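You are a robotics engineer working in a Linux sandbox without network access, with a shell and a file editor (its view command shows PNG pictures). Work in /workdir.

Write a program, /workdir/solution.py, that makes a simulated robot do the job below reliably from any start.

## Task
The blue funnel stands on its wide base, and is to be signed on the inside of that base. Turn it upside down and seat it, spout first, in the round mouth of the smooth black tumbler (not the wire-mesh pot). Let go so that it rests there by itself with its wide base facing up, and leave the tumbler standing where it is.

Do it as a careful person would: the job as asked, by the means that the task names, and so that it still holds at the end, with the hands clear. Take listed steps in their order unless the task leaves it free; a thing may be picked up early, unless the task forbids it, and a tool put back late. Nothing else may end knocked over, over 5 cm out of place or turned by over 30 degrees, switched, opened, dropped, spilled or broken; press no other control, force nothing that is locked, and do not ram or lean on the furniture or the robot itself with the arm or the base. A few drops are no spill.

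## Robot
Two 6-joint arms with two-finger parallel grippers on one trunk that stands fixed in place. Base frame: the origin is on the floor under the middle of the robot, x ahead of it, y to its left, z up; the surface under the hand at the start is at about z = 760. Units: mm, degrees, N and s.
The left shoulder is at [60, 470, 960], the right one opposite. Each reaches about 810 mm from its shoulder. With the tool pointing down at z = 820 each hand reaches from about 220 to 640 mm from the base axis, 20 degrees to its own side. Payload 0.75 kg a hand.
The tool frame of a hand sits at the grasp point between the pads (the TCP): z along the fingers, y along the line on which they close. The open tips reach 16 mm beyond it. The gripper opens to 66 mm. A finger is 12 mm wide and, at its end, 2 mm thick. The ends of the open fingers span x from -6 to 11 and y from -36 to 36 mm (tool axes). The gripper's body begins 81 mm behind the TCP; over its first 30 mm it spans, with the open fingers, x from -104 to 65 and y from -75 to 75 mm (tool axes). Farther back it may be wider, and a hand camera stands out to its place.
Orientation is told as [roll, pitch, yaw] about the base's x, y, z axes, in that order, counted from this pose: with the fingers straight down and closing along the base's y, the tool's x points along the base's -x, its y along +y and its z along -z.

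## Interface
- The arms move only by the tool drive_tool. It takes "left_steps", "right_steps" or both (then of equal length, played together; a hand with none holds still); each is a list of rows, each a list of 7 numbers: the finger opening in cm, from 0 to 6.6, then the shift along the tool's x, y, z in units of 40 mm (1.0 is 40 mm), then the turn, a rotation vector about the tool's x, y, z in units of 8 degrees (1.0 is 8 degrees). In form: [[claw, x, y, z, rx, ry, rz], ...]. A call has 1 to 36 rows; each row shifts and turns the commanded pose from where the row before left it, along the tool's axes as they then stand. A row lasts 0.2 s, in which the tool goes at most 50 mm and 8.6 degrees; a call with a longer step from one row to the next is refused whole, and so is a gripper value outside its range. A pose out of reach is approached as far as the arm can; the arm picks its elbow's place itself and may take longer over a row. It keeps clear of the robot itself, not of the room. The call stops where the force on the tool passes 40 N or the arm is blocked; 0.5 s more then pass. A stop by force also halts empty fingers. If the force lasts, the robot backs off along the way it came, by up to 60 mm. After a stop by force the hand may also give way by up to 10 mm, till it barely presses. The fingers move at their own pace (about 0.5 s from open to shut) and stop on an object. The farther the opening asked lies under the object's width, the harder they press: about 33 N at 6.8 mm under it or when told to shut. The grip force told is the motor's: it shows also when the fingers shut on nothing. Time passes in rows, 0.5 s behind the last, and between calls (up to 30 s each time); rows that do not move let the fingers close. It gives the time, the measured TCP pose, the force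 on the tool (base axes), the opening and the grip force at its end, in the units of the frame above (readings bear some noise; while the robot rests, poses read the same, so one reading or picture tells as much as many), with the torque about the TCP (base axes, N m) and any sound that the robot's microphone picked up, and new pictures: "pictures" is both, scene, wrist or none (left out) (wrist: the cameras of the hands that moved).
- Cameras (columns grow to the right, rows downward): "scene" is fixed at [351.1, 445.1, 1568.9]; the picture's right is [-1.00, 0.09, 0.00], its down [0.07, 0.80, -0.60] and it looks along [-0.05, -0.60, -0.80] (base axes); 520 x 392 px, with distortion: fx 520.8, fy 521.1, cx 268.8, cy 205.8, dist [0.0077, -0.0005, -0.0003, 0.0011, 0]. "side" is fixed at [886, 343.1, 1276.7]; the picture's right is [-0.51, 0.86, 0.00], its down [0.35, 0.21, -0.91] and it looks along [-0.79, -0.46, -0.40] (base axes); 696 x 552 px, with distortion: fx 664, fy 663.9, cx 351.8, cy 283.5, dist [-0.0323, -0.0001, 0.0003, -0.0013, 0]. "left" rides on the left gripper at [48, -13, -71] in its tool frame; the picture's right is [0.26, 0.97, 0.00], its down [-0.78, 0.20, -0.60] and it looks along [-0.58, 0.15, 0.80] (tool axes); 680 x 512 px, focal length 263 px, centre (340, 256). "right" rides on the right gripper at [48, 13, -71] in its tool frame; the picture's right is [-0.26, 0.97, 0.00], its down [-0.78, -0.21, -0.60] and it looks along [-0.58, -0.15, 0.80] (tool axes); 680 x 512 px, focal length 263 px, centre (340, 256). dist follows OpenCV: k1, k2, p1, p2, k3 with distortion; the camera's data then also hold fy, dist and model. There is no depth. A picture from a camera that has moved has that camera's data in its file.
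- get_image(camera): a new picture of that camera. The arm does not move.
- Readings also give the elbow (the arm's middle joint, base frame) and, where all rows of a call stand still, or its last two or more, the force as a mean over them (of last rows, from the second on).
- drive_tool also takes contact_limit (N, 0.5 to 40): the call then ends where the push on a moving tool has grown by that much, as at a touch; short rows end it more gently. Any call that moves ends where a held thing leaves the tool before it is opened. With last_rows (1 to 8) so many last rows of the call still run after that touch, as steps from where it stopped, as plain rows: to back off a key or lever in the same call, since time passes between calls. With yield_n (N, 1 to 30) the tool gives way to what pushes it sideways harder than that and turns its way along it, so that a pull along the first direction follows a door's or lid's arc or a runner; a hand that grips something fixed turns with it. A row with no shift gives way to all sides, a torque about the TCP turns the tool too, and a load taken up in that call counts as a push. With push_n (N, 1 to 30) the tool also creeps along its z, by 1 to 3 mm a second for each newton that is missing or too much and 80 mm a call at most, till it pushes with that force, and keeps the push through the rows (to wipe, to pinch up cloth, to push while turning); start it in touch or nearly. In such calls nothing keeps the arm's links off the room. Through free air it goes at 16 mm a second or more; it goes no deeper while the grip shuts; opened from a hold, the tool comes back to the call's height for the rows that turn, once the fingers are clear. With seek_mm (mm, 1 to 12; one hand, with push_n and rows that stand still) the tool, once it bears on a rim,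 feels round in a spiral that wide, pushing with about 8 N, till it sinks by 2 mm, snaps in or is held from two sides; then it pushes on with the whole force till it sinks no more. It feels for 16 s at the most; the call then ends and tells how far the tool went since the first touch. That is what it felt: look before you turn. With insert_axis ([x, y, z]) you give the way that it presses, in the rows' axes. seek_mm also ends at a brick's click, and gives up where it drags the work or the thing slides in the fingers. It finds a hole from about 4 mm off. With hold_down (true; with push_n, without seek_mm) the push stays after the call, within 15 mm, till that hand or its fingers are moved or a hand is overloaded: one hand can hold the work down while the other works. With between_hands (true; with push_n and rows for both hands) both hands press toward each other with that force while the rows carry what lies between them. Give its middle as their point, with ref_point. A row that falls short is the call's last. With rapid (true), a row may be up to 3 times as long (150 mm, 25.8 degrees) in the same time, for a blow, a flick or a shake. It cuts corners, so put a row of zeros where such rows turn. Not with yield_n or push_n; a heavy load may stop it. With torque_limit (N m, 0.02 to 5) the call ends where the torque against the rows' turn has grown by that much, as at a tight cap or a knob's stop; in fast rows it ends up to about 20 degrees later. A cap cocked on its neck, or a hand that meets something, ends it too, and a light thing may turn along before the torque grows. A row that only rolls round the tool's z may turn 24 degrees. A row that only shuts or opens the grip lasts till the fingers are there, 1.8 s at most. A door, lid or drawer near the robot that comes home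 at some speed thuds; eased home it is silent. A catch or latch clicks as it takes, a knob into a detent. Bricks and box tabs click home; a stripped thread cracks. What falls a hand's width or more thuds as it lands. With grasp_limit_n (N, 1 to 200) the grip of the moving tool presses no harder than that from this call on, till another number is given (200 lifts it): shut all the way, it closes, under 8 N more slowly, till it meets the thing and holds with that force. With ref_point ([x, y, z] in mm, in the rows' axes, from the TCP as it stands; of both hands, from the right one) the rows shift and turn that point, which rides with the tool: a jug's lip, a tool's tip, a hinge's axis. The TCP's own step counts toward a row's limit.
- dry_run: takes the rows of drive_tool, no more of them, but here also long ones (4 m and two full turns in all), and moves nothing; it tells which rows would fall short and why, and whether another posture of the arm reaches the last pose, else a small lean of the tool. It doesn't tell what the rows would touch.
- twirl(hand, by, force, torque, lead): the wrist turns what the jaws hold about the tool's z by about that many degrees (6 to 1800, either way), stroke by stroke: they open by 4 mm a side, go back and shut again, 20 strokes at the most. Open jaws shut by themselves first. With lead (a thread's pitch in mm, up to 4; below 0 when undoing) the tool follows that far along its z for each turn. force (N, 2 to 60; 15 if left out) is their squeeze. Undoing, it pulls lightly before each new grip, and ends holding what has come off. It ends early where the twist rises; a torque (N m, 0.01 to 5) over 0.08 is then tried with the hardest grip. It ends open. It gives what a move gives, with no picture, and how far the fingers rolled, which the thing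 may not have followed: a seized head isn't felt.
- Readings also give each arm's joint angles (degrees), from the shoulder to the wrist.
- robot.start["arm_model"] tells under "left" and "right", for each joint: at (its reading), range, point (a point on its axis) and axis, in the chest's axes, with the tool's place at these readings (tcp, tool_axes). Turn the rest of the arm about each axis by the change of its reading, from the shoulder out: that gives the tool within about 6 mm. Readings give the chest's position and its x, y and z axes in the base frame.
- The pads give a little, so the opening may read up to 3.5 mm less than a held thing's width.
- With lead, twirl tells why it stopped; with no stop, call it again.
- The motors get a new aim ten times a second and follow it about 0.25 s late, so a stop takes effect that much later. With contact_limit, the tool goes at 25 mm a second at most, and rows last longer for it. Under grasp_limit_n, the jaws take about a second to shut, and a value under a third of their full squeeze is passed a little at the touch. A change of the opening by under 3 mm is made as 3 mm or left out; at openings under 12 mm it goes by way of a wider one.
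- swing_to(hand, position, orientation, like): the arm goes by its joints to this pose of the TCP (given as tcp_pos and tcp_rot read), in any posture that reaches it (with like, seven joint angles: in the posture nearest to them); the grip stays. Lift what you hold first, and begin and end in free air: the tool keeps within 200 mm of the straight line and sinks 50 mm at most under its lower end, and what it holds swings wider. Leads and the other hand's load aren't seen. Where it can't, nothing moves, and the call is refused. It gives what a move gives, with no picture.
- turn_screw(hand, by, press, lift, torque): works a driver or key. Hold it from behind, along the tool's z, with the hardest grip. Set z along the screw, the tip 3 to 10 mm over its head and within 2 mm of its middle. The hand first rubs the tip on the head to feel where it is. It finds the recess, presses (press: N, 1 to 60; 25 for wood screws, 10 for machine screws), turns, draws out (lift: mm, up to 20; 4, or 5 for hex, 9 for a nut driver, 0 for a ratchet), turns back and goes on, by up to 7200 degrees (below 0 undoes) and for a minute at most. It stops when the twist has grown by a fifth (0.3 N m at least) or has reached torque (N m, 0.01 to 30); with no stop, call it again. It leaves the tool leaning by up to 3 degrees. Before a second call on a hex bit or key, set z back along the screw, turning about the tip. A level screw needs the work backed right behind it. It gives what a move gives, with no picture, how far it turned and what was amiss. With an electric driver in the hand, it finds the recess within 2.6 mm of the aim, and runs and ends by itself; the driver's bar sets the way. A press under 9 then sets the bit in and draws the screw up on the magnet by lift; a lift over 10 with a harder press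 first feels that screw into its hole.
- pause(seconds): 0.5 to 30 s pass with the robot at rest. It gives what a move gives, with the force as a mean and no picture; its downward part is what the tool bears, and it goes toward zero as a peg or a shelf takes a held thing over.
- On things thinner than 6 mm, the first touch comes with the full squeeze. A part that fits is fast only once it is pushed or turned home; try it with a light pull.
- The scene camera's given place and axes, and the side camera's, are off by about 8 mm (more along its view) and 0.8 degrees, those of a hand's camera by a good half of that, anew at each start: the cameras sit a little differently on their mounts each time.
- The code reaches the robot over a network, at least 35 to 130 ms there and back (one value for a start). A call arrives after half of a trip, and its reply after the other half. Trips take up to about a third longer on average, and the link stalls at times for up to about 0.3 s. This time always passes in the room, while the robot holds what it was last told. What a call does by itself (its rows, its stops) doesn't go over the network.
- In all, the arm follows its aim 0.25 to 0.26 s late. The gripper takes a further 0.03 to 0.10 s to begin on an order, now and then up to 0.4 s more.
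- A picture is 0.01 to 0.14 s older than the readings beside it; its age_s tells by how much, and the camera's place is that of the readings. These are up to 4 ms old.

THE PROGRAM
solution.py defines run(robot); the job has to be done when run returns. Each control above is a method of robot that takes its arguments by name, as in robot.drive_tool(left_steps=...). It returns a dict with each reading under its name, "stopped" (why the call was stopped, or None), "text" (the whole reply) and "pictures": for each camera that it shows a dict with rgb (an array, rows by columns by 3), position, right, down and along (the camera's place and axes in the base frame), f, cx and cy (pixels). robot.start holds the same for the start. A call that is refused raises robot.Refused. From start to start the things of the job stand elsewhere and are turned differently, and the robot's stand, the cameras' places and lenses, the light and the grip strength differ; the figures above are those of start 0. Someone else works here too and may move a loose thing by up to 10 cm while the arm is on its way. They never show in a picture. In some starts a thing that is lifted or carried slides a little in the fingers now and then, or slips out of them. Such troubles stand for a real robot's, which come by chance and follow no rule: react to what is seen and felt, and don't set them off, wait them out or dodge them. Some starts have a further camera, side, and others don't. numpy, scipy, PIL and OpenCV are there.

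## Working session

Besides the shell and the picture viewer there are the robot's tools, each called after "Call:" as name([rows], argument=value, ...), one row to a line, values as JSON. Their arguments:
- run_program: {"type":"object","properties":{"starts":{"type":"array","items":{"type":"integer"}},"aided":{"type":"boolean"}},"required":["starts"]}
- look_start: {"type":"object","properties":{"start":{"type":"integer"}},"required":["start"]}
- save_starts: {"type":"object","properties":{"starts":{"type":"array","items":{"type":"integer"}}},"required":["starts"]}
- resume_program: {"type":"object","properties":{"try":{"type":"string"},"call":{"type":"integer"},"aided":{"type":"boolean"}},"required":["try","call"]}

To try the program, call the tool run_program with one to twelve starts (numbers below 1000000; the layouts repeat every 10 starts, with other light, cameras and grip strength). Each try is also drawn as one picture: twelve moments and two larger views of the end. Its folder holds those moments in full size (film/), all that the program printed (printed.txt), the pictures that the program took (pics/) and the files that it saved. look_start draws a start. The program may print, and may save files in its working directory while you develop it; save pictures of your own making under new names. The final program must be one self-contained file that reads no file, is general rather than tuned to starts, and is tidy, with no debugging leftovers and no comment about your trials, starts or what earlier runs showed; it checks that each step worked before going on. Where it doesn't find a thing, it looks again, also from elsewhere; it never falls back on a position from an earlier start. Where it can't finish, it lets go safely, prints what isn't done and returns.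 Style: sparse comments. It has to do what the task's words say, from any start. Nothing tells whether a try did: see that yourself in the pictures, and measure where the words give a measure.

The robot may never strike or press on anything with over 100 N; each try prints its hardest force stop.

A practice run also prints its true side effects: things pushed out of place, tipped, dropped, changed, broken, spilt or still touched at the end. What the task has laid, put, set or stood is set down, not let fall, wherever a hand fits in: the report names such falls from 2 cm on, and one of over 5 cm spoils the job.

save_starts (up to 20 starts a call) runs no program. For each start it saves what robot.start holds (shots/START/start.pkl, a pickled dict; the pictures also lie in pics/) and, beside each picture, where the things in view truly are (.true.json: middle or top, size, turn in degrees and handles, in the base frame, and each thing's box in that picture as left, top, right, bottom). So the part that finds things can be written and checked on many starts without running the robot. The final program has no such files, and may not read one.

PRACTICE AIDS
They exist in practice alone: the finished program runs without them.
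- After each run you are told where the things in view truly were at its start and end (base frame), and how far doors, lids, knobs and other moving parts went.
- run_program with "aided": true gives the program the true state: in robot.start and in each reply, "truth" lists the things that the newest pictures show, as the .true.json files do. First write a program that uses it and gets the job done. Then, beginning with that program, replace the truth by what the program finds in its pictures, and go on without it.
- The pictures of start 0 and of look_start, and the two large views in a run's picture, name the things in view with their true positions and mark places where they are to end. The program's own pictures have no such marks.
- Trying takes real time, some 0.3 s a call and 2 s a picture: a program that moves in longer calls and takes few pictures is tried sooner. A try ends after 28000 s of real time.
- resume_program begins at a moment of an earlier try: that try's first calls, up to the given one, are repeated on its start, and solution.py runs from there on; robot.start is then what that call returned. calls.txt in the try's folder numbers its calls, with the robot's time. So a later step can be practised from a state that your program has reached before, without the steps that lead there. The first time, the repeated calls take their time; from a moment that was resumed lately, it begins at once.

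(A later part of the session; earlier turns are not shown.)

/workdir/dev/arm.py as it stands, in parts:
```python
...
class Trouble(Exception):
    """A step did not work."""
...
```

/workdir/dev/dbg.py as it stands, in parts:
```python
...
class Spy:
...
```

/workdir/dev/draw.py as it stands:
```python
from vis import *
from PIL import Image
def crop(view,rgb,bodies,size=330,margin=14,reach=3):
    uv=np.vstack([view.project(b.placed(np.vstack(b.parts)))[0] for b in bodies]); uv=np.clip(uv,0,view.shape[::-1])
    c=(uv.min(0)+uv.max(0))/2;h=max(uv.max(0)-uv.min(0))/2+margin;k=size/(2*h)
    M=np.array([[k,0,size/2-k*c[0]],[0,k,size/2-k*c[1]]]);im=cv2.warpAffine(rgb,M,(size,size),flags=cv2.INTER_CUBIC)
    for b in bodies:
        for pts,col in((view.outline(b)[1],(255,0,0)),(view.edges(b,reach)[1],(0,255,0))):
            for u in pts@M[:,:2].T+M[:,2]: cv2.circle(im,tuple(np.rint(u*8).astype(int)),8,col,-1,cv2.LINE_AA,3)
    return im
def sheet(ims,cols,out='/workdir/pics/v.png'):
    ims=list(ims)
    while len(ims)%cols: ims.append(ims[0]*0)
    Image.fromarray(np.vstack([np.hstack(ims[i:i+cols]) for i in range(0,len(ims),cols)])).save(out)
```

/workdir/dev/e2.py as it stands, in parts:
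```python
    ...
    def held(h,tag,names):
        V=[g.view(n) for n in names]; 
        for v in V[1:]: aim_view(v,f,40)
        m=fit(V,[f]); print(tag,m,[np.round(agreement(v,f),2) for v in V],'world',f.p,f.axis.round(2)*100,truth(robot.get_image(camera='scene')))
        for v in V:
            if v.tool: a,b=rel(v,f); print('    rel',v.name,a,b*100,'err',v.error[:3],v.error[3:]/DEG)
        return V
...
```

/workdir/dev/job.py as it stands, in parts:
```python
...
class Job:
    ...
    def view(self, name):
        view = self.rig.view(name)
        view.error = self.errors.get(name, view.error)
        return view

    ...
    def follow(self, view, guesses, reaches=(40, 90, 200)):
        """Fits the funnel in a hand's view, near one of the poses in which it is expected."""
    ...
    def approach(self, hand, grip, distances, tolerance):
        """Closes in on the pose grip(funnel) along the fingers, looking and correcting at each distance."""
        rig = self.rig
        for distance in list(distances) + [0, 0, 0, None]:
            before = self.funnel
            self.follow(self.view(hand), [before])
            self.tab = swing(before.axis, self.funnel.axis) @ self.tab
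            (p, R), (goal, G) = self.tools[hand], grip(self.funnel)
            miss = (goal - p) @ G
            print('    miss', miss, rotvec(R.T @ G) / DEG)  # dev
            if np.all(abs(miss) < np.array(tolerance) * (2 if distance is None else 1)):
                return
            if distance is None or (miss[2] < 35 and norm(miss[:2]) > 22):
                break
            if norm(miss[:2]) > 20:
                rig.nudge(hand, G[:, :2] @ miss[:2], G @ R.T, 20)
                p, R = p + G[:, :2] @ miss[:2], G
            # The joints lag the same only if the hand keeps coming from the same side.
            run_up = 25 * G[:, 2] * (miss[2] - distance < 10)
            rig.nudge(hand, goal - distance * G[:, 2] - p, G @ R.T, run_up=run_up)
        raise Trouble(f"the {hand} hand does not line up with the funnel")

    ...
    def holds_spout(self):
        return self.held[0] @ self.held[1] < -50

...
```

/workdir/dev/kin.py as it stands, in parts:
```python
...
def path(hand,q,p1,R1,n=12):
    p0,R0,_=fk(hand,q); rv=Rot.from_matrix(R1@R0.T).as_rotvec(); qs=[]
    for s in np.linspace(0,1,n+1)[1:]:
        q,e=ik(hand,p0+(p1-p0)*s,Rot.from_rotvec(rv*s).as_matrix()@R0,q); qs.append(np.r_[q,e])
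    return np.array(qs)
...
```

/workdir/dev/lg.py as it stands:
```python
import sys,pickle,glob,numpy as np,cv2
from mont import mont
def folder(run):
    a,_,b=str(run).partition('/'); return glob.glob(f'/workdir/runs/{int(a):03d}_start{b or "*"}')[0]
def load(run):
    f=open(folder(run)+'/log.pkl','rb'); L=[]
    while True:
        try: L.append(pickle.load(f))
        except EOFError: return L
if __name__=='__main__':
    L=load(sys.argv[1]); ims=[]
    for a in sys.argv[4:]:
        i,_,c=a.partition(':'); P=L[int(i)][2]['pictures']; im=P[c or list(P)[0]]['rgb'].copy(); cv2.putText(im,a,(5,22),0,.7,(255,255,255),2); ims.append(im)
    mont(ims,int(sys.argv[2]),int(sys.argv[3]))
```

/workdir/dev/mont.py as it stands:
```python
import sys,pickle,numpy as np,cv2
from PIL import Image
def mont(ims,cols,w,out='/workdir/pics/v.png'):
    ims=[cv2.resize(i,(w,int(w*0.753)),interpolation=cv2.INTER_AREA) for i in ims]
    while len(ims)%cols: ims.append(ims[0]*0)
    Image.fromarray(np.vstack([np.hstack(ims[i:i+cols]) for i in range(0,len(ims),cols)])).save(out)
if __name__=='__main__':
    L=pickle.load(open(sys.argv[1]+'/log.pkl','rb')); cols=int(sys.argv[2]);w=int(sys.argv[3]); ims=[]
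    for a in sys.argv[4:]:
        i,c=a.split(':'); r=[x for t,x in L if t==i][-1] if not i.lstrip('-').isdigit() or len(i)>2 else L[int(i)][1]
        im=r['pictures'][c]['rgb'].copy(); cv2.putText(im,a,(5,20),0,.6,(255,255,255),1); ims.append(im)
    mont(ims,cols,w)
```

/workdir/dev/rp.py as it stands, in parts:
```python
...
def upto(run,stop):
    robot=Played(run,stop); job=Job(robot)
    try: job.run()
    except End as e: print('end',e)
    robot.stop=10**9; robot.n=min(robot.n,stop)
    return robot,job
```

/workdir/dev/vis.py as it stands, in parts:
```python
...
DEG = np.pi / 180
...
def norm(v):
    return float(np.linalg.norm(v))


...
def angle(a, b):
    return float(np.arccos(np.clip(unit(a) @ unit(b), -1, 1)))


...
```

Call:
run_program(starts=[2000,2011,2022,2033,2044,2055,2066,2077,2088,2099,3105,3208])

```text
start 2000: the program ran to its end; ended at 92 s after 80 calls; force stops 0; side effects: none; picture: runs/012_start2000/film.png
truly, at the start (base frame, mm): funnel middle [421.0, 122.0, 822.0], turned -78.0 degrees; black tumbler middle [430.0, -50.0, 823.0], turned 90.0 degrees; spare slat middle [555.0, 270.0, 762.0], turned 91.0 degrees; scrap board middle [615.0, 270.0, 766.0], turned 88.0 degrees
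truly, at the end (base frame, mm): funnel middle [422.0, -51.0, 863.0], turned -173.0 degrees; black tumbler middle [430.0, -50.0, 823.0], turned 90.0 degrees; stapler arm middle [585.0, -279.0, 801.0], turned to -0.0 degrees (shut 0.0, open 9.0); spare slat middle [555.0, 270.0, 762.0], turned 91.0 degrees; stapler middle [585.0, -280.0, 776.0], turned 98.0 degrees; scrap board middle [615.0, 270.0, 766.0], turned 88.0 degrees; glue nozzle cap middle [675.0, -430.0, 896.0], turned -110.0 degrees; pencil middle [390.0, 510.0, 764.0], turned 110.0 degrees; binder clip handle middle [662.0, -189.0, 779.0], turned to -0.0 degrees (shut 0.0, open 42.0); marker pen middle [461.0, 545.0, 769.0], turned -76.0 degrees; binder clip middle [664.0, -189.0, 767.0], turned 110.0 degrees; bamboo skewer middle [674.0, 259.0, 761.0], turned 90.0 degrees; white glue bottle middle [675.0, -430.0, 823.0], turned -110.0 degrees; bamboo skewer middle [689.0, 241.0, 761.0], turned 89.0 degrees; binder clip handle middle [705.0, -218.0, 779.0], turned to -0.0 degrees (shut 0.0, open 42.0)
truly, parts that move: stapler arm turns from 0 (shut) to 9 (open) degrees: -0 at the start, -0 to -0 on the way, -0 at the end; binder clip handle turns from 0 (shut) to 42 (open) degrees: -0 at the start, -0 to -0 on the way, -0 at the end; binder clip handle turns from 0 (shut) to 42 (open) degrees: -0 at the start, -0 to -0 on the way, -0 at the end; binder clip handle turns from 0 (shut) to 42 (open) degrees: -0 at the start, -0 to -0 on the way, -0 at the end; left glasses arm turns from 0 (shut) to 72 (open) degrees: 0 at the start, 0 to 0 on the way, 0 at the end
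The funnel rests in the tumbler.
TRUTH None cpu 12

start 2011: the program ran to its end; ended at 88 s after 81 calls; force stops 0; side effects: none; picture: runs/012_start2011/film.png
truly, at the start (base frame, mm): funnel middle [471.0, 205.0, 822.0], turned -75.0 degrees; black tumbler middle [480.0, -100.0, 823.0], turned 90.0 degrees
truly, at the end (base frame, mm): funnel middle [467.0, -103.0, 864.0], turned -167.0 degrees; black tumbler middle [480.0, -100.0, 823.0], turned 90.0 degrees; pencil middle [440.0, 460.0, 764.0], turned 110.0 degrees; stapler arm middle [635.0, -329.0, 801.0], turned to -0.0 degrees (shut 0.0, open 9.0); spare slat middle [605.0, 220.0, 762.0], turned 91.0 degrees; stapler middle [635.0, -330.0, 776.0], turned 98.0 degrees; marker pen middle [511.0, 495.0, 769.0], turned -76.0 degrees; scrap board middle [665.0, 220.0, 766.0], turned 88.0 degrees; marker cap middle [499.0, 544.0, 769.0], turned -76.0 degrees; binder clip handle middle [712.0, -239.0, 779.0], turned to -0.0 degrees (shut 0.0, open 42.0)
truly, parts that move: stapler arm turns from 0 (shut) to 9 (open) degrees: -0 at the start, -0 to -0 on the way, -0 at the end; binder clip handle turns from 0 (shut) to 42 (open) degrees: -0 at the start, -0 to -0 on the way, -0 at the end; left glasses arm turns from 0 (shut) to 72 (open) degrees: 0 at the start, 0 to 0 on the way, 0 at the end
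The funnel rests in the tumbler.
TRUTH None cpu 11

start 2022: the program ran to its end; ended at 89 s after 76 calls; force stops 0; side effects: none; picture: runs/012_start2022/film.png
truly, at the start (base frame, mm): funnel middle [473.0, 220.0, 822.0], turned 114.0 degrees; black tumbler middle [480.0, -50.0, 823.0], turned 90.0 degrees
truly, at the end (base frame, mm): funnel middle [489.0, -46.0, 863.0], turned 19.0 degrees; black tumbler middle [480.0, -50.0, 823.0], turned 90.0 degrees; stapler arm middle [635.0, -279.0, 801.0], turned to -0.0 degrees (shut 0.0, open 9.0); spare slat middle [605.0, 270.0, 762.0], turned 91.0 degrees; stapler middle [635.0, -280.0, 776.0], turned 98.0 degrees; pencil middle [440.0, 510.0, 764.0], turned 110.0 degrees; glue nozzle cap middle [725.0, -430.0, 896.0], turned -110.0 degrees; scrap board middle [665.0, 270.0, 766.0], turned 88.0 degrees; marker pen middle [511.0, 545.0, 769.0], turned -76.0 degrees
truly, parts that move: stapler arm turns from 0 (shut) to 9 (open) degrees: -0 at the start, -0 to -0 on the way, -0 at the end; binder clip handle turns from 0 (shut) to 42 (open) degrees: -0 at the start, -0 to -0 on the way, -0 at the end; left glasses arm turns from 0 (shut) to 72 (open) degrees: 0 at the start, 0 to 0 on the way, 0 at the end
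The funnel rests in the tumbler.
TRUTH None cpu 11

start 2033: the program ran to its end; ended at 96 s after 85 calls; force stops 0; side effects: none; picture: runs/012_start2033/film.png
truly, at the start (base frame, mm): funnel middle [402.0, 79.0, 822.0], turned 13.0 degrees; black tumbler middle [480.0, -100.0, 823.0], turned 90.0 degrees
truly, at the end (base frame, mm): funnel middle [481.0, -90.0, 863.0], turned 104.0 degrees; black tumbler middle [480.0, -100.0, 823.0], turned 90.0 degrees; pencil middle [440.0, 460.0, 764.0], turned 110.0 degrees; stapler arm middle [635.0, -328.0, 801.0], turned to -0.0 degrees (shut 0.0, open 9.0); spare slat middle [605.0, 220.0, 762.0], turned 91.0 degrees; marker pen middle [511.0, 495.0, 769.0], turned -76.0 degrees; stapler middle [635.0, -330.0, 776.0], turned 98.0 degrees; scrap board middle [665.0, 220.0, 766.0], turned 88.0 degrees; marker cap middle [499.0, 544.0, 769.0], turned -76.0 degrees
truly, parts that move: stapler arm turns from 0 (shut) to 9 (open) degrees: -0 at the start, -0 to -0 on the way, -0 at the end; binder clip handle turns from 0 (shut) to 42 (open) degrees: -0 at the start, -0 to -0 on the way, -0 at the end; left glasses arm turns from 0 (shut) to 72 (open) degrees: 0 at the start, 0 to 0 on the way, 0 at the end
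The funnel rests in the tumbler.
TRUTH None cpu 15

start 2044: the program ran to its end; ended at 85 s after 75 calls; force stops 0; side effects: none; picture: runs/012_start2044/film.png
truly, at the start (base frame, mm): funnel middle [366.0, 76.0, 822.0], turned -165.0 degrees; black tumbler middle [430.0, -250.0, 823.0], turned 90.0 degrees; stapler arm middle [585.0, -479.0, 801.0], turned to -0.0 degrees (shut 0.0, open 9.0); pencil middle [390.0, 310.0, 764.0], turned 110.0 degrees; spare slat middle [555.0, 70.0, 762.0], turned 91.0 degrees; stapler middle [585.0, -480.0, 776.0], turned 98.0 degrees
truly, at the end (base frame, mm): funnel middle [434.0, -262.0, 864.0], turned -56.0 degrees; black tumbler middle [430.0, -250.0, 823.0], turned 90.0 degrees; pencil middle [390.0, 310.0, 764.0], turned 110.0 degrees; marker pen middle [461.0, 345.0, 769.0], turned -76.0 degrees; marker cap middle [449.0, 394.0, 769.0], turned -76.0 degrees; sanding block middle [580.0, 330.0, 775.0], turned 105.0 degrees; spare slat middle [555.0, 70.0, 762.0], turned 91.0 degrees; stapler arm middle [585.0, -479.0, 801.0], turned to -0.0 degrees (shut 0.0, open 9.0); scrap board middle [615.0, 70.0, 766.0], turned 88.0 degrees; stapler middle [585.0, -480.0, 776.0], turned 98.0 degrees; binder clip handle middle [662.0, -389.0, 779.0], turned to -0.0 degrees (shut 0.0, open 42.0)
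truly, parts that move: stapler arm turns from 0 (shut) to 9 (open) degrees: -0 at the start, -0 to -0 on the way, -0 at the end; binder clip handle turns from 0 (shut) to 42 (open) degrees: -0 at the start, -0 to -0 on the way, -0 at the end; binder clip handle turns from 0 (shut) to 42 (open) degrees: -0 at the start, -0 to -0 on the way, -0 at the end; binder clip handle turns from 0 (shut) to 42 (open) degrees: -0 at the start, -0 to -0 on the way, -0 at the end; left glasses arm turns from 0 (shut) to 72 (open) degrees: 0 at the start, 0 to 0 on the way, 0 at the end
The funnel rests in the tumbler.
TRUTH None cpu 13

start 2055: the program ran to its end; ended at 83 s after 76 calls; force stops 0; side effects: none; picture: runs/012_start2055/film.png
truly, at the start (base frame, mm): funnel middle [520.0, 189.0, 822.0], turned 71.0 degrees; black tumbler middle [530.0, -50.0, 823.0], turned 90.0 degrees
truly, at the end (base frame, mm): funnel middle [535.0, -45.0, 863.0], turned 60.0 degrees; black tumbler middle [530.0, -50.0, 823.0], turned 90.0 degrees; stapler arm middle [685.0, -279.0, 801.0], turned to -0.0 degrees (shut 0.0, open 9.0); pencil middle [490.0, 510.0, 764.0], turned 110.0 degrees; spare slat middle [655.0, 270.0, 762.0], turned 91.0 degrees; stapler middle [685.0, -280.0, 776.0], turned 98.0 degrees
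truly, parts that move: stapler arm turns from 0 (shut) to 9 (open) degrees: -0 at the start, -0 to -0 on the way, -0 at the end; binder clip handle turns from 0 (shut) to 42 (open) degrees: -0 at the start, -0 to -0 on the way, -0 at the end; left glasses arm turns from 0 (shut) to 72 (open) degrees: 0 at the start, 0 to 0 on the way, 0 at the end
The funnel rests in the tumbler.
TRUTH None cpu 10

start 2066: the program ran to its end; ended at 87 s after 82 calls; force stops 0; side effects: none; picture: runs/012_start2066/film.png
truly, at the start (base frame, mm): funnel middle [329.0, 170.0, 822.0], turned -122.0 degrees; black tumbler middle [430.0, 0.0, 823.0], turned 90.0 degrees; spare slat middle [555.0, 320.0, 762.0], turned 91.0 degrees; stapler arm middle [585.0, -229.0, 801.0], turned to -0.0 degrees (shut 0.0, open 9.0)
truly, at the end (base frame, mm): funnel middle [420.0, -1.0, 863.0], turned -180.0 degrees; black tumbler middle [430.0, 0.0, 823.0], turned 90.0 degrees; stapler arm middle [585.0, -229.0, 801.0], turned to -0.0 degrees (shut 0.0, open 9.0); glue nozzle cap middle [675.0, -380.0, 896.0], turned -110.0 degrees; stapler middle [585.0, -230.0, 776.0], turned 98.0 degrees; spare slat middle [555.0, 320.0, 762.0], turned 91.0 degrees; scrap board middle [615.0, 320.0, 766.0], turned 88.0 degrees; white glue bottle middle [675.0, -380.0, 823.0], turned -110.0 degrees; bone folder middle [555.0, -465.0, 763.0], turned 96.0 degrees; glue stick cap middle [635.0, -500.0, 842.0], turned -70.0 degrees; binder clip handle middle [662.0, -139.0, 779.0], turned to -0.0 degrees (shut 0.0, open 42.0); pencil middle [390.0, 560.0, 764.0], turned 110.0 degrees; binder clip middle [664.0, -139.0, 767.0], turned 110.0 degrees; eraser middle [690.0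, -280.0, 766.0], turned 120.0 degrees; bamboo skewer middle [674.0, 309.0, 761.0], turned 90.0 degrees; glue stick middle [635.0, -500.0, 804.0], turned -70.0 degrees
truly, parts that move: stapler arm turns from 0 (shut) to 9 (open) degrees: -0 at the start, -0 to -0 on the way, -0 at the end; binder clip handle turns from 0 (shut) to 42 (open) degrees: -0 at the start, -0 to -0 on the way, -0 at the end; binder clip handle turns from 0 (shut) to 42 (open) degrees: -0 at the start, -0 to -0 on the way, -0 at the end; binder clip handle turns from 0 (shut) to 42 (open) degrees: -0 at the start, -0 to -0 on the way, -0 at the end; left glasses arm turns from 0 (shut) to 72 (open) degrees: 0 at the start, 0 to 0 on the way, 0 at the end
The funnel rests in the tumbler.
TRUTH None cpu 11

start 2077: the program ran to its end; ended at 89 s after 75 calls; force stops 0; side effects: none; picture: runs/012_start2077/film.png
truly, at the start (base frame, mm): funnel middle [456.0, 152.0, 822.0], turned 104.0 degrees; black tumbler middle [430.0, -50.0, 823.0], turned 90.0 degrees
truly, at the end (base frame, mm): funnel middle [438.0, -45.0, 863.0], turned 36.0 degrees; black tumbler middle [430.0, -50.0, 823.0], turned 90.0 degrees; stapler arm middle [585.0, -278.0, 801.0], turned to -0.0 degrees (shut 0.0, open 9.0); spare slat middle [555.0, 270.0, 762.0], turned 91.0 degrees; stapler middle [585.0, -280.0, 776.0], turned 98.0 degrees; glue nozzle cap middle [675.0, -430.0, 896.0], turned -110.0 degrees; scrap board middle [615.0, 270.0, 766.0], turned 88.0 degrees; pencil middle [390.0, 510.0, 764.0], turned 110.0 degrees; binder clip handle middle [662.0, -189.0, 779.0], turned to -0.0 degrees (shut 0.0, open 42.0); marker pen middle [461.0, 545.0, 769.0], turned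 -76.0 degrees; white glue bottle middle [675.0, -430.0, 823.0], turned -110.0 degrees; bamboo skewer middle [674.0, 260.0, 761.0], turned 90.0 degrees; binder clip handle middle [705.0, -218.0, 779.0], turned to -0.0 degrees (shut 0.0, open 42.0); eraser middle [690.0, -330.0, 766.0], turned 120.0 degrees; bamboo skewer middle [689.0, 241.0, 761.0], turned 89.0 degrees
truly, parts that move: stapler arm turns from 0 (shut) to 9 (open) degrees: -0 at the start, -0 to -0 on the way, -0 at the end; binder clip handle turns from 0 (shut) to 42 (open) degrees: -0 at the start, -0 to -0 on the way, -0 at the end; binder clip handle turns from 0 (shut) to 42 (open) degrees: -0 at the start, -0 to -0 on the way, -0 at the end; binder clip handle turns from 0 (shut) to 42 (open) degrees: -0 at the start, -0 to -0 on the way, -0 at the end; left glasses arm turns from 0 (shut) to 72 (open) degrees: 0 at the start, 0 to 0 on the way, 0 at the end
The funnel rests in the tumbler.
TRUTH None cpu 11

start 2088: the program ran to its end; ended at 96 s after 85 calls; force stops 0; side effects: none; picture: runs/012_start2088/film.png
truly, at the start (base frame, mm): funnel middle [505.0, 210.0, 822.0], turned -97.0 degrees; black tumbler middle [530.0, -50.0, 823.0], turned 90.0 degrees
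truly, at the end (base frame, mm): funnel middle [538.0, -57.0, 863.0], turned -32.0 degrees; black tumbler middle [530.0, -50.0, 823.0], turned 90.0 degrees; stapler arm middle [685.0, -279.0, 801.0], turned to -0.0 degrees (shut 0.0, open 9.0); pencil middle [490.0, 510.0, 764.0], turned 110.0 degrees; spare slat middle [655.0, 270.0, 762.0], turned 91.0 degrees; stapler middle [685.0, -280.0, 776.0], turned 98.0 degrees
truly, parts that move: stapler arm turns from 0 (shut) to 9 (open) degrees: -0 at the start, -0 to -0 on the way, -0 at the end; binder clip handle turns from 0 (shut) to 42 (open) degrees: -0 at the start, -0 to -0 on the way, -0 at the end; binder clip handle turns from 0 (shut) to 42 (open) degrees: -0 at the start, -0 to -0 on the way, -0 at the end; left glasses arm turns from 0 (shut) to 72 (open) degrees: 0 at the start, 0 to 0 on the way, 0 at the end
The funnel rests in the tumbler.
TRUTH None cpu 13

start 2099: the program ran to its end; ended at 93 s after 79 calls; force stops 0; side effects: none; picture: runs/012_start2099/film.png
truly, at the start (base frame, mm): funnel middle [416.0, 91.0, 822.0], turned 85.0 degrees; black tumbler middle [530.0, -50.0, 823.0], turned 90.0 degrees
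truly, at the end (base frame, mm): funnel middle [534.0, -41.0, 863.0], turned 57.0 degrees; black tumbler middle [530.0, -50.0, 823.0], turned 90.0 degrees; stapler arm middle [685.0, -279.0, 801.0], turned to -0.0 degrees (shut 0.0, open 9.0); pencil middle [490.0, 510.0, 764.0], turned 110.0 degrees; spare slat middle [655.0, 270.0, 762.0], turned 91.0 degrees; stapler middle [685.0, -280.0, 776.0], turned 98.0 degrees
truly, parts that move: stapler arm turns from 0 (shut) to 9 (open) degrees: -0 at the start, -0 to -0 on the way, -0 at the end; binder clip handle turns from 0 (shut) to 42 (open) degrees: -0 at the start, -0 to -0 on the way, -0 at the end; binder clip handle turns from 0 (shut) to 42 (open) degrees: -0 at the start, -0 to -0 on the way, -0 at the end; binder clip handle turns from 0 (shut) to 42 (open) degrees: -0 at the start, -0 to -0 on the way, -0 at the end; left glasses arm turns from 0 (shut) to 72 (open) degrees: 0 at the start, 0 to 0 on the way, 0 at the end
['left hand out of reach, approached as far as the arm can: row 5 (row 5: the arm is stretched; short by 11.0 mm and 0.0 degrees)']
The funnel rests in the tumbler.
TRUTH None cpu 11

start 3105: the program ran to its end; ended at 90 s after 82 calls; force stops 0; side effects: none; picture: runs/012_start3105/film.png
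truly, at the start (base frame, mm): funnel middle [520.0, 189.0, 822.0], turned 71.0 degrees; black tumbler middle [530.0, -50.0, 823.0], turned 90.0 degrees; pencil middle [490.0, 510.0, 764.0], turned 110.0 degrees; spare slat middle [655.0, 270.0, 762.0], turned 91.0 degrees
truly, at the end (base frame, mm): funnel middle [534.0, -42.0, 863.0], turned 69.0 degrees; black tumbler middle [530.0, -50.0, 823.0], turned 90.0 degrees; stapler arm middle [685.0, -279.0, 801.0], turned to -0.0 degrees (shut 0.0, open 9.0); pencil middle [490.0, 510.0, 764.0], turned 110.0 degrees; spare slat middle [655.0, 270.0, 762.0], turned 91.0 degrees; stapler middle [685.0, -280.0, 776.0], turned 98.0 degrees
truly, parts that move: stapler arm turns from 0 (shut) to 9 (open) degrees: -0 at the start, -0 to -0 on the way, -0 at the end; binder clip handle turns from 0 (shut) to 42 (open) degrees: -0 at the start, -0 to -0 on the way, -0 at the end; left glasses arm turns from 0 (shut) to 72 (open) degrees: 0 at the start, 0 to 0 on the way, 0 at the end
The funnel rests in the tumbler.
TRUTH None cpu 11

start 3208: the program ran to its end; ended at 95 s after 81 calls; force stops 0; side effects: none; picture: runs/012_start3208/film.png
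truly, at the start (base frame, mm): funnel middle [505.0, 210.0, 822.0], turned -97.0 degrees; black tumbler middle [530.0, -50.0, 823.0], turned 90.0 degrees
truly, at the end (base frame, mm): funnel middle [539.0, -52.0, 863.0], turned -13.0 degrees; black tumbler middle [530.0, -50.0, 823.0], turned 90.0 degrees; stapler arm middle [685.0, -279.0, 801.0], turned to -0.0 degrees (shut 0.0, open 9.0); pencil middle [490.0, 510.0, 764.0], turned 110.0 degrees; spare slat middle [655.0, 270.0, 762.0], turned 91.0 degrees; stapler middle [685.0, -280.0, 776.0], turned 98.0 degrees
truly, parts that move: stapler arm turns from 0 (shut) to 9 (open) degrees: -0 at the start, -0 to -0 on the way, -0 at the end; binder clip handle turns from 0 (shut) to 42 (open) degrees: -0 at the start, -0 to -0 on the way, -0 at the end; binder clip handle turns from 0 (shut) to 42 (open) degrees: -0 at the start, -0 to -0 on the way, -0 at the end; left glasses arm turns from 0 (shut) to 72 (open) degrees: 0 at the start, 0 to 0 on the way, 0 at the end
The funnel rests in the tumbler.
TRUTH None cpu 11
```

```bash
cd /workdir/dev; cat > scan.py <<'EOF'
import sys,glob,re,numpy as np
from lg import load
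for f in sorted(glob.glob('/workdir/runs/'+sys.argv[1]+'*')):
    t=open(f+'/full.txt').read()
    num=lambda s:[float(x) for x in re.findall(r'-?\d+\.?\d*',s)]
    miss=[num(m) for m in re.findall(r'miss \[(.*?)\]',t)]
    F=[np.linalg.norm(num(m)) for m in re.findall(r'F\[(.*?)\]',t)]
    q=[num(m) for m in re.findall(r'q\[(.*?)\]',t)]
    gaps=[float(g) for g in re.findall(r'gap ([\d.]+)/',t) if float(g)<60]
    seat=re.findall(r'seat \[(.*?)\] axis \[(.*?)\] held \[(.*?)\] \[(.*?)\] tumbler \[(.*?)\]',t)
    print(f.split('/')[-1][4:].ljust(10),'side' if ' side' in t else '----','lat',[int(np.hypot(*m[:2])) for m in miss],'F',int(max(F)),'elbow',min(x[2] for x in q),'gaps',sorted(set(round(g) for g in gaps)),'heldax',[int(num(s[3])[0]) for s in seat],'end',num(seat[-1][0]),num(seat[-1][1])[:2] )
EOF
python scan.py '01[12]'; grep -n -B8 -A6 "out of reach" ../runs/012_start2099/full.txt | cut -c1-190
```

```text
start100   side lat [15, 2, 0, 1, 6, 1, 1, 2] F 26 elbow 50.0 gaps [4, 17] heldax [1, 0, 0, 0, 0] end [0.5, -0.6, -3.7] [-0.0, -1.3]
start1099  side lat [16, 4, 0, 2, 1, 25, 1, 0, 2] F 31 elbow 16.0 gaps [4, 17] heldax [1, 1, 1, 1, 1, 1] end [-0.1, -0.6, -2.5] [1.2, 0.3]
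start211   side lat [15, 9, 3, 1, 19, 5, 3, 3] F 24 elbow 62.0 gaps [2, 17] heldax [1, 1, 1, 1, 1] end [0.7, -1.0, 0.8] [-2.1, 0.7]
start322   side lat [7, 3, 0, 0, 25, 8, 0, 1] F 23 elbow 60.0 gaps [2, 17] heldax [4, 4, 4, 4, 4] end [0.8, 0.3, -1.5] [-4.5, 2.3]
start433   side lat [6, 66, 2, 0, 11, 1, 3, 0] F 35 elbow 35.0 gaps [3, 4, 17] heldax [2, 2, 2, 2, 2] end [-0.8, -0.2, 0.3] [1.6, 1.9]
start544   side lat [9, 4, 1, 0, 22, 2, 1, 1] F 29 elbow 42.0 gaps [3, 17] heldax [4, 4, 3, 4, 4] end [-0.7, -0.5, -1.1] [-0.7, -1.9]
start655   side lat [12, 104, 21, 1, 14, 3, 2, 3] F 26 elbow 48.0 gaps [2, 11, 12] heldax [2, 1, 2, 2] end [-0.9, 0.4, 0.6] [2.5, 0.8]
start766   side lat [12, 53, 4, 1, 9, 8, 2, 2] F 25 elbow 69.0 gaps [4, 17] heldax [0, 0, 0, 0, 0] end [0.5, 0.1, 0.2] [-1.1, 1.6]
start877   side lat [14, 55, 4, 0, 17, 4, 1, 1] F 23 elbow 52.0 gaps [2, 3, 4, 17] heldax [10, 10, 10, 10, 10] end [4.1, -4.0, -5.2] [-1.7, -1.6]
start988   side lat [8, 5, 1, 0, 7, 1, 3, 2] F 29 elbow 51.0 gaps [2, 17] heldax [3, 4, 4, 4, 4, 4] end [0.3, -0.2, -1.5] [0.1, -0.6]
start2000  side lat [8, 4, 1, 1, 3, 0, 1, 1] F 24 elbow 50.0 gaps [4, 17] heldax [-1, -1, -1, -1, -1, -1] end [-0.0, -1.1, -1.6] [2.4, 0.6]
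start2011  side lat [15, 5, 3, 0, 20, 7, 3, 2] F 23 elbow 65.0 gaps [4, 17] heldax [4, 4, 4, 4, 4, 4] end [0.8, -0.8, -1.8] [-3.5, 0.3]
start2022  side lat [11, 4, 0, 1, 23, 6, 0, 3] F 24 elbow 59.0 gaps [2, 17] heldax [2, 2, 2, 3, 3] end [0.2, -0.1, -0.3] [-1.5, 2.3]
start2033  side lat [18, 1, 0, 1, 9, 1, 2, 1] F 23 elbow 50.0 gaps [2, 16, 17] heldax [2, 2, 2, 2, 2, 3, 3] end [-1.2, 0.3, 0.5] [4.0, 0.1]
start2044  side lat [18, 2, 1, 0, 17, 2, 2, 1] F 28 elbow 44.0 gaps [2, 4, 17] heldax [-1, -2, -2, -1, -1] end [-0.1, 0.9, -0.4] [-1.2, -3.9]
start2055  side lat [8, 6, 0, 1, 13, 5, 4, 1] F 25 elbow 55.0 gaps [4, 16, 17] heldax [2, 1, 1, 1, 1] end [0.0, 0.4, 0.9] [0.1, -3.9]
start2066  side lat [4, 2, 1, 0, 13, 7, 7, 4, 1] F 24 elbow 76.0 gaps [4, 16, 17] heldax [1, 1, 2, 2, 2, 2] end [-0.2, 0.6, 0.0] [0.3, -1.2]
start2077  side lat [6, 5, 1, 1, 19, 2, 1, 3] F 25 elbow 52.0 gaps [3, 17] heldax [-1, -1, -1, -1, -1] end [-0.1, 0.0, 0.5] [0.1, -1.0]
start2088  side lat [10, 6, 1, 1, 6, 2, 1, 1] F 26 elbow 52.0 gaps [4, 17] heldax [0, 0, 0, 0, 0, 0, 0] end [0.2, 0.1, -2.7] [-0.4, -2.2]
start2099  side lat [19, 93, 15, 1, 0, 22, 3, 4, 1] F 39 elbow 17.0 gaps [4, 17] heldax [2, 1, 1, 2, 2] end [0.6, -1.8, -1.1] [-0.1, 0.2]
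start3105  side lat [8, 4, 0, 3, 4, 1, 12, 3, 3, 3] F 26 elbow 45.0 gaps [3, 17] heldax [6, 5, 5, 5, 5] end [1.2, -2.4, -0.1] [0.4, -0.4]
start3208  side lat [4, 65, 2, 1, 9, 2, 0, 0] F 21 elbow 50.0 gaps [3, 4, 16, 17] heldax [1, 0, 0, 0, 0, 0] end [0.5, -1.4, -1.2] [-0.0, 0.9]
1-  #1 scene  #2 right  #3 left  #4 side    found [399.6  89.2 760. ] [-0. -0.  1.] tab [0.3 0.9 0. ] tumbler [516.4 -41.7 760. ]
2-  #5 t5.0 r n9 p[ 382. -258. 1074.] q[33.  6. 80.  0. 96. 33.] F[16. 10.  7.] gap 66.0/0.1  
3-  #6 t7.4 l n9 p[398.  89. 970.] q[48. 32. 60.  0. 88. -0.] F[-15.  16.  -4.] gap 66.0/0.0  
4-  #7 left  #8 left    miss [-18.2   5.6 113. ] [-3.4 -0.4 -0.2]
5-  #9 t10.1 l n8 p[419.  77. 915.] q[49. 38. 60. -3. 80.  1.] F[ 3. -4.  6.] gap 66.0/0.0  
6-  #10 left    miss [-60.5  71.5  60.6] [-0.7  0.4  0.4]
7:  #11 t11.9 l n6 p[499.  78. 910.] q[ 43.  61.  17.  -4. 100.  -6.] F[-14.  12.  -2.] gap 66.0/0.3  ['left hand out of reach, approached as far as the arm can: row 5 (row 5: the arm is str
8-  #12 t13.5 l n5 p[498.  80. 860.] q[43. 61. 29. -4. 92. -6.] F[ 25. -24.   1.] gap 66.0/0.0  
9-  #13 left    miss [-7.6 13.5  2.5] [ 0.2 -2.1 -0.5]
10-  #14 t15.9 l n8 p[512.  86. 851.] q[42. 61. 30. -3. 89. -7.] F[ 30. -26.  -0.] gap 66.0/0.0  
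11-  #15 left    miss [-1.7  0.3 -6.2] [ 0.3 -0.4  0.5]
12-  #16 t18.6 l n9 p[514.  84. 858.] q[41. 62. 26. -3. 91. -7.] F[ 28. -25.  -0.] gap 66.0/0.1  
13-  #17 left    miss [ 0.7 -0.4  0.6] [-0.1 -0.   0.7]
```

```bash
cd /workdir/dev; cat > t13.py <<'EOF'
from rp import *
import io,contextlib,glob,os
from multiprocessing import Pool
def one(run):
    out=[]
    oc=Job.check_hold
    def ch(s):
        b=s.held
        try: return oc(s)
        finally: out.append('%s%d:%.0f/%.0f'%('S' if s.holds_spout() else 'R',s.rig.robot.n,norm(s.held[0]-b[0]),angle(s.held[1],b[1])/DEG))
    Job.check_hold=ch
    with contextlib.redirect_stdout(io.StringIO()): upto(run,int(sys.argv[2]))
    Job.check_hold=oc
    return run+' '+' '.join(out)
if __name__=='__main__':
    runs=[f"{int(os.path.basename(f)[:3])}/{f.split('start')[1]}" for f in sorted(glob.glob('/workdir/runs/'+sys.argv[1]+'*'))]
    with Pool(2) as p:
        for o in p.imap(one,runs): print(o)
EOF
python t13.py '01[12]' 70
```

```text
11/100 S16:2/0 S18:1/1 S20:1/0 S22:0/0 R31:1/2 R35:1/0 R37:0/0 R39:4/1 R41:0/0 R46:2/1 R51:1/0 R56:0/0
11/1099 S18:1/0 S20:1/1 S22:1/1 S24:0/0 R34:4/2 R38:1/0 R40:0/0 R42:0/1 R44:0/0 R49:1/0 R54:0/0 R59:0/0 R64:0/0
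11/211 S16:2/0 S18:1/1 S20:0/0 S22:0/0 R31:3/2 R35:1/1 R37:0/0 R39:1/1 R41:0/0 R46:0/0 R51:0/0 R56:1/1
11/322 S16:0/0 S18:1/1 S20:1/0 S22:0/0 R32:3/1 R36:0/1 R38:5/1 R40:1/2 R42:0/0 R47:1/0 R52:1/1 R57:1/0
11/433 S17:1/0 S19:0/0 S21:0/0 S23:0/0 R32:1/1 R36:1/0 R38:0/0 R40:3/2 R42:1/1 R47:2/0 R52:0/0 R57:0/0
11/544 S16:1/0 S18:1/0 S20:1/0 S22:0/0 R32:2/2 R36:1/1 R38:0/0 R40:3/1 R42:1/0 R47:2/0 R52:1/1 R57:1/1
11/655 
11/766 S17:1/0 S19:0/0 S21:0/0 S23:0/0 R32:2/1 R36:1/0 R38:0/0 R40:3/1 R42:0/0 R47:2/1 R52:0/0 R57:0/1
11/877 S17:1/0 S19:1/1 S21:1/0 S23:1/1 R32:2/1 R36:1/1 R38:3/3 R40:1/4 R42:0/0 R47:2/1 R52:1/0 R57:1/1
11/988 S16:1/0 S18:1/0 S20:1/0 S22:0/0 R31:3/1 R35:1/0 R37:0/0 R39:0/0 R41:0/0 R46:0/0 R51:0/0 R56:0/0 R61:1/1
12/2000 S16:1/0 S18:0/0 S20:0/0 S22:0/0 R31:1/1 R35:1/1 R37:0/0 R39:3/1 R41:0/0 R46:1/0 R51:0/0 R56:1/0 R61:1/0
12/2011 S16:3/0 S18:1/0 S20:0/0 S22:0/0 R32:4/2 R36:1/0 R38:1/2 R40:2/1 R42:0/0 R47:1/0 R52:2/0 R57:0/0 R62:0/0
12/2022 S16:2/0 S18:0/0 S20:0/0 S22:0/0 R32:5/2 R36:1/2 R38:0/0 R40:0/0 R42:0/0 R47:1/0 R52:1/0 R57:1/1
12/2033 S16:1/0 S18:0/0 S20:4/2 S22:0/0 R31:2/0 R35:1/1 R37:0/0 R39:4/2 R41:0/0 R46:1/1 R51:0/0 R56:0/0 R61:0/0 R66:1/1
12/2044 S16:2/0 S18:4/2 S20:0/0 S22:1/0 R31:2/1 R35:1/0 R37:0/0 R39:4/2 R41:1/0 R46:2/1 R51:1/1 R56:1/1
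12/2055 S16:2/0 S18:7/2 S20:1/0 S22:1/0 R31:2/1 R35:1/1 R37:0/0 R39:4/1 R41:0/0 R46:4/1 R51:0/0 R56:0/1
12/2066 S16:2/0 S18:2/1 S20:5/1 S22:0/0 R33:1/2 R37:0/0 R39:1/0 R41:1/1 R43:0/0 R48:0/0 R53:0/0 R58:0/0 R63:0/0
12/2077 S16:2/0 S18:1/0 S20:1/0 S22:0/0 R31:4/2 R35:1/1 R37:1/0 R39:1/1 R41:0/0 R46:1/0 R51:0/0 R56:0/1
12/2088 S16:2/0 S18:0/0 S20:1/0 S22:0/0 R31:3/2 R35:0/0 R37:0/0 R39:0/0 R41:1/0 R46:1/0 R51:0/0 R56:1/0 R61:3/1 R66:1/0
12/2099 S19:0/0 S21:0/0 S23:0/0 S25:0/0 R35:1/2 R39:1/0 R41:0/0 R43:1/0 R45:0/0 R50:0/0 R55:1/0 R60:0/1
12/3105 S20:1/0 S22:1/0 S24:1/1 S26:1/0 R35:3/2 R39:1/1 R41:0/0 R43:2/1 R45:0/0 R50:4/1 R55:0/0 R60:0/0
12/3208 S17:3/0 S19:3/1 S21:8/5 S23:0/0 R32:2/1 R36:1/1 R38:0/0 R40:1/1 R42:0/0 R47:1/1 R52:0/0 R57:0/0 R62:1/2
```

```bash
cd /workdir/dev; python - <<'EOF'
s=open('job.py').read()
s=s.replace("""        for distance in list(distances) + [0, 0, 0, None]:
            before = self.funnel
            self.follow(self.view(hand), [before])
""","""        for looks, distance in enumerate(list(distances) + [0, 0, 0, None]):
            before = self.funnel
            self.follow(self.view(hand), [before])
            if looks and norm(self.funnel.p - before.p) > 30:
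                raise Trouble("the funnel has moved")
""")
open('job.py','w').write(s)
EOF
cat > fault.py <<'EOF'


# ---- development only: opens the fingers once in mid-carry
import os, sys, zlib
def inject(robot, kinds):
    rng = np.random.default_rng(zlib.crc32(repr(robot.start['left_tcp_pos'] + robot.start['left_force']).encode()))
    kind = kinds[rng.integers(len(kinds))]; share = rng.uniform(0.3, 1.0); state = {'done': not kind}
    class Faulty:
        start = robot.start; Refused = robot.Refused
        def __getattr__(s, name): return getattr(robot, name)
        def drive_tool(s, **kw):
            names = []; f = sys._getframe()
            while f: names.append(f.f_code.co_name); f = f.f_back
            key = next(iter(kw)); rows = kw[key]
            here = ('A' if 'lift' in names and 'pass_over' in names else 'B' if 'carry' in names and 'pass_over' in names else
                    'C' if 'hover' in names and 'lift' not in names else 'D' if 'nudge' in names and 'seat' in names and 'let_go' not in names else '')
            if state['done'] or here != kind or rows[0][0] > 0: return robot.drive_tool(**kw)
            state['done'] = True; k = max(1, int(len(rows) * share))
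            robot.drive_tool(**{key: rows[:k]}); robot.drive_tool(**{key: [[4.0, 0, 0, 0, 0, 0, 0]] * 6})
            r = dict(robot.drive_tool(**{key: [[0, 0, 0, 0, 0, 0, 0]] * 2})); r['stopped'] = f'FAULT {kind} {share:.2f}'
            return r
    return Faulty()
EOF
cat > wrap.py <<'EOF'
_run = run
def run(robot):
    import sys, io, re
    spy = Spy(inject(robot, FAULTS)); out = sys.stdout; sys.stdout = log = open('full.txt', 'w')
    try: _run(spy)
    finally:
        sys.stdout = out; log.close()
        for m in re.findall(r'(?:#\d+ \S+)?(?:Trouble:|The funnel rests|Not done|\[\'(?!.*allow)[a-z ]{12}).*', open('full.txt').read()): print(m[:130])
EOF
cat > mk.sh <<'EOF'
cd /workdir/dev; (cat vis.py arm.py job.py dbg.py fault.py; echo "FAULTS = '$1' or ['']"; cat wrap.py) > ../solution.py; python -m py_compile ../solution.py && echo built
EOF
sh mk.sh AB
```

```text
built
```

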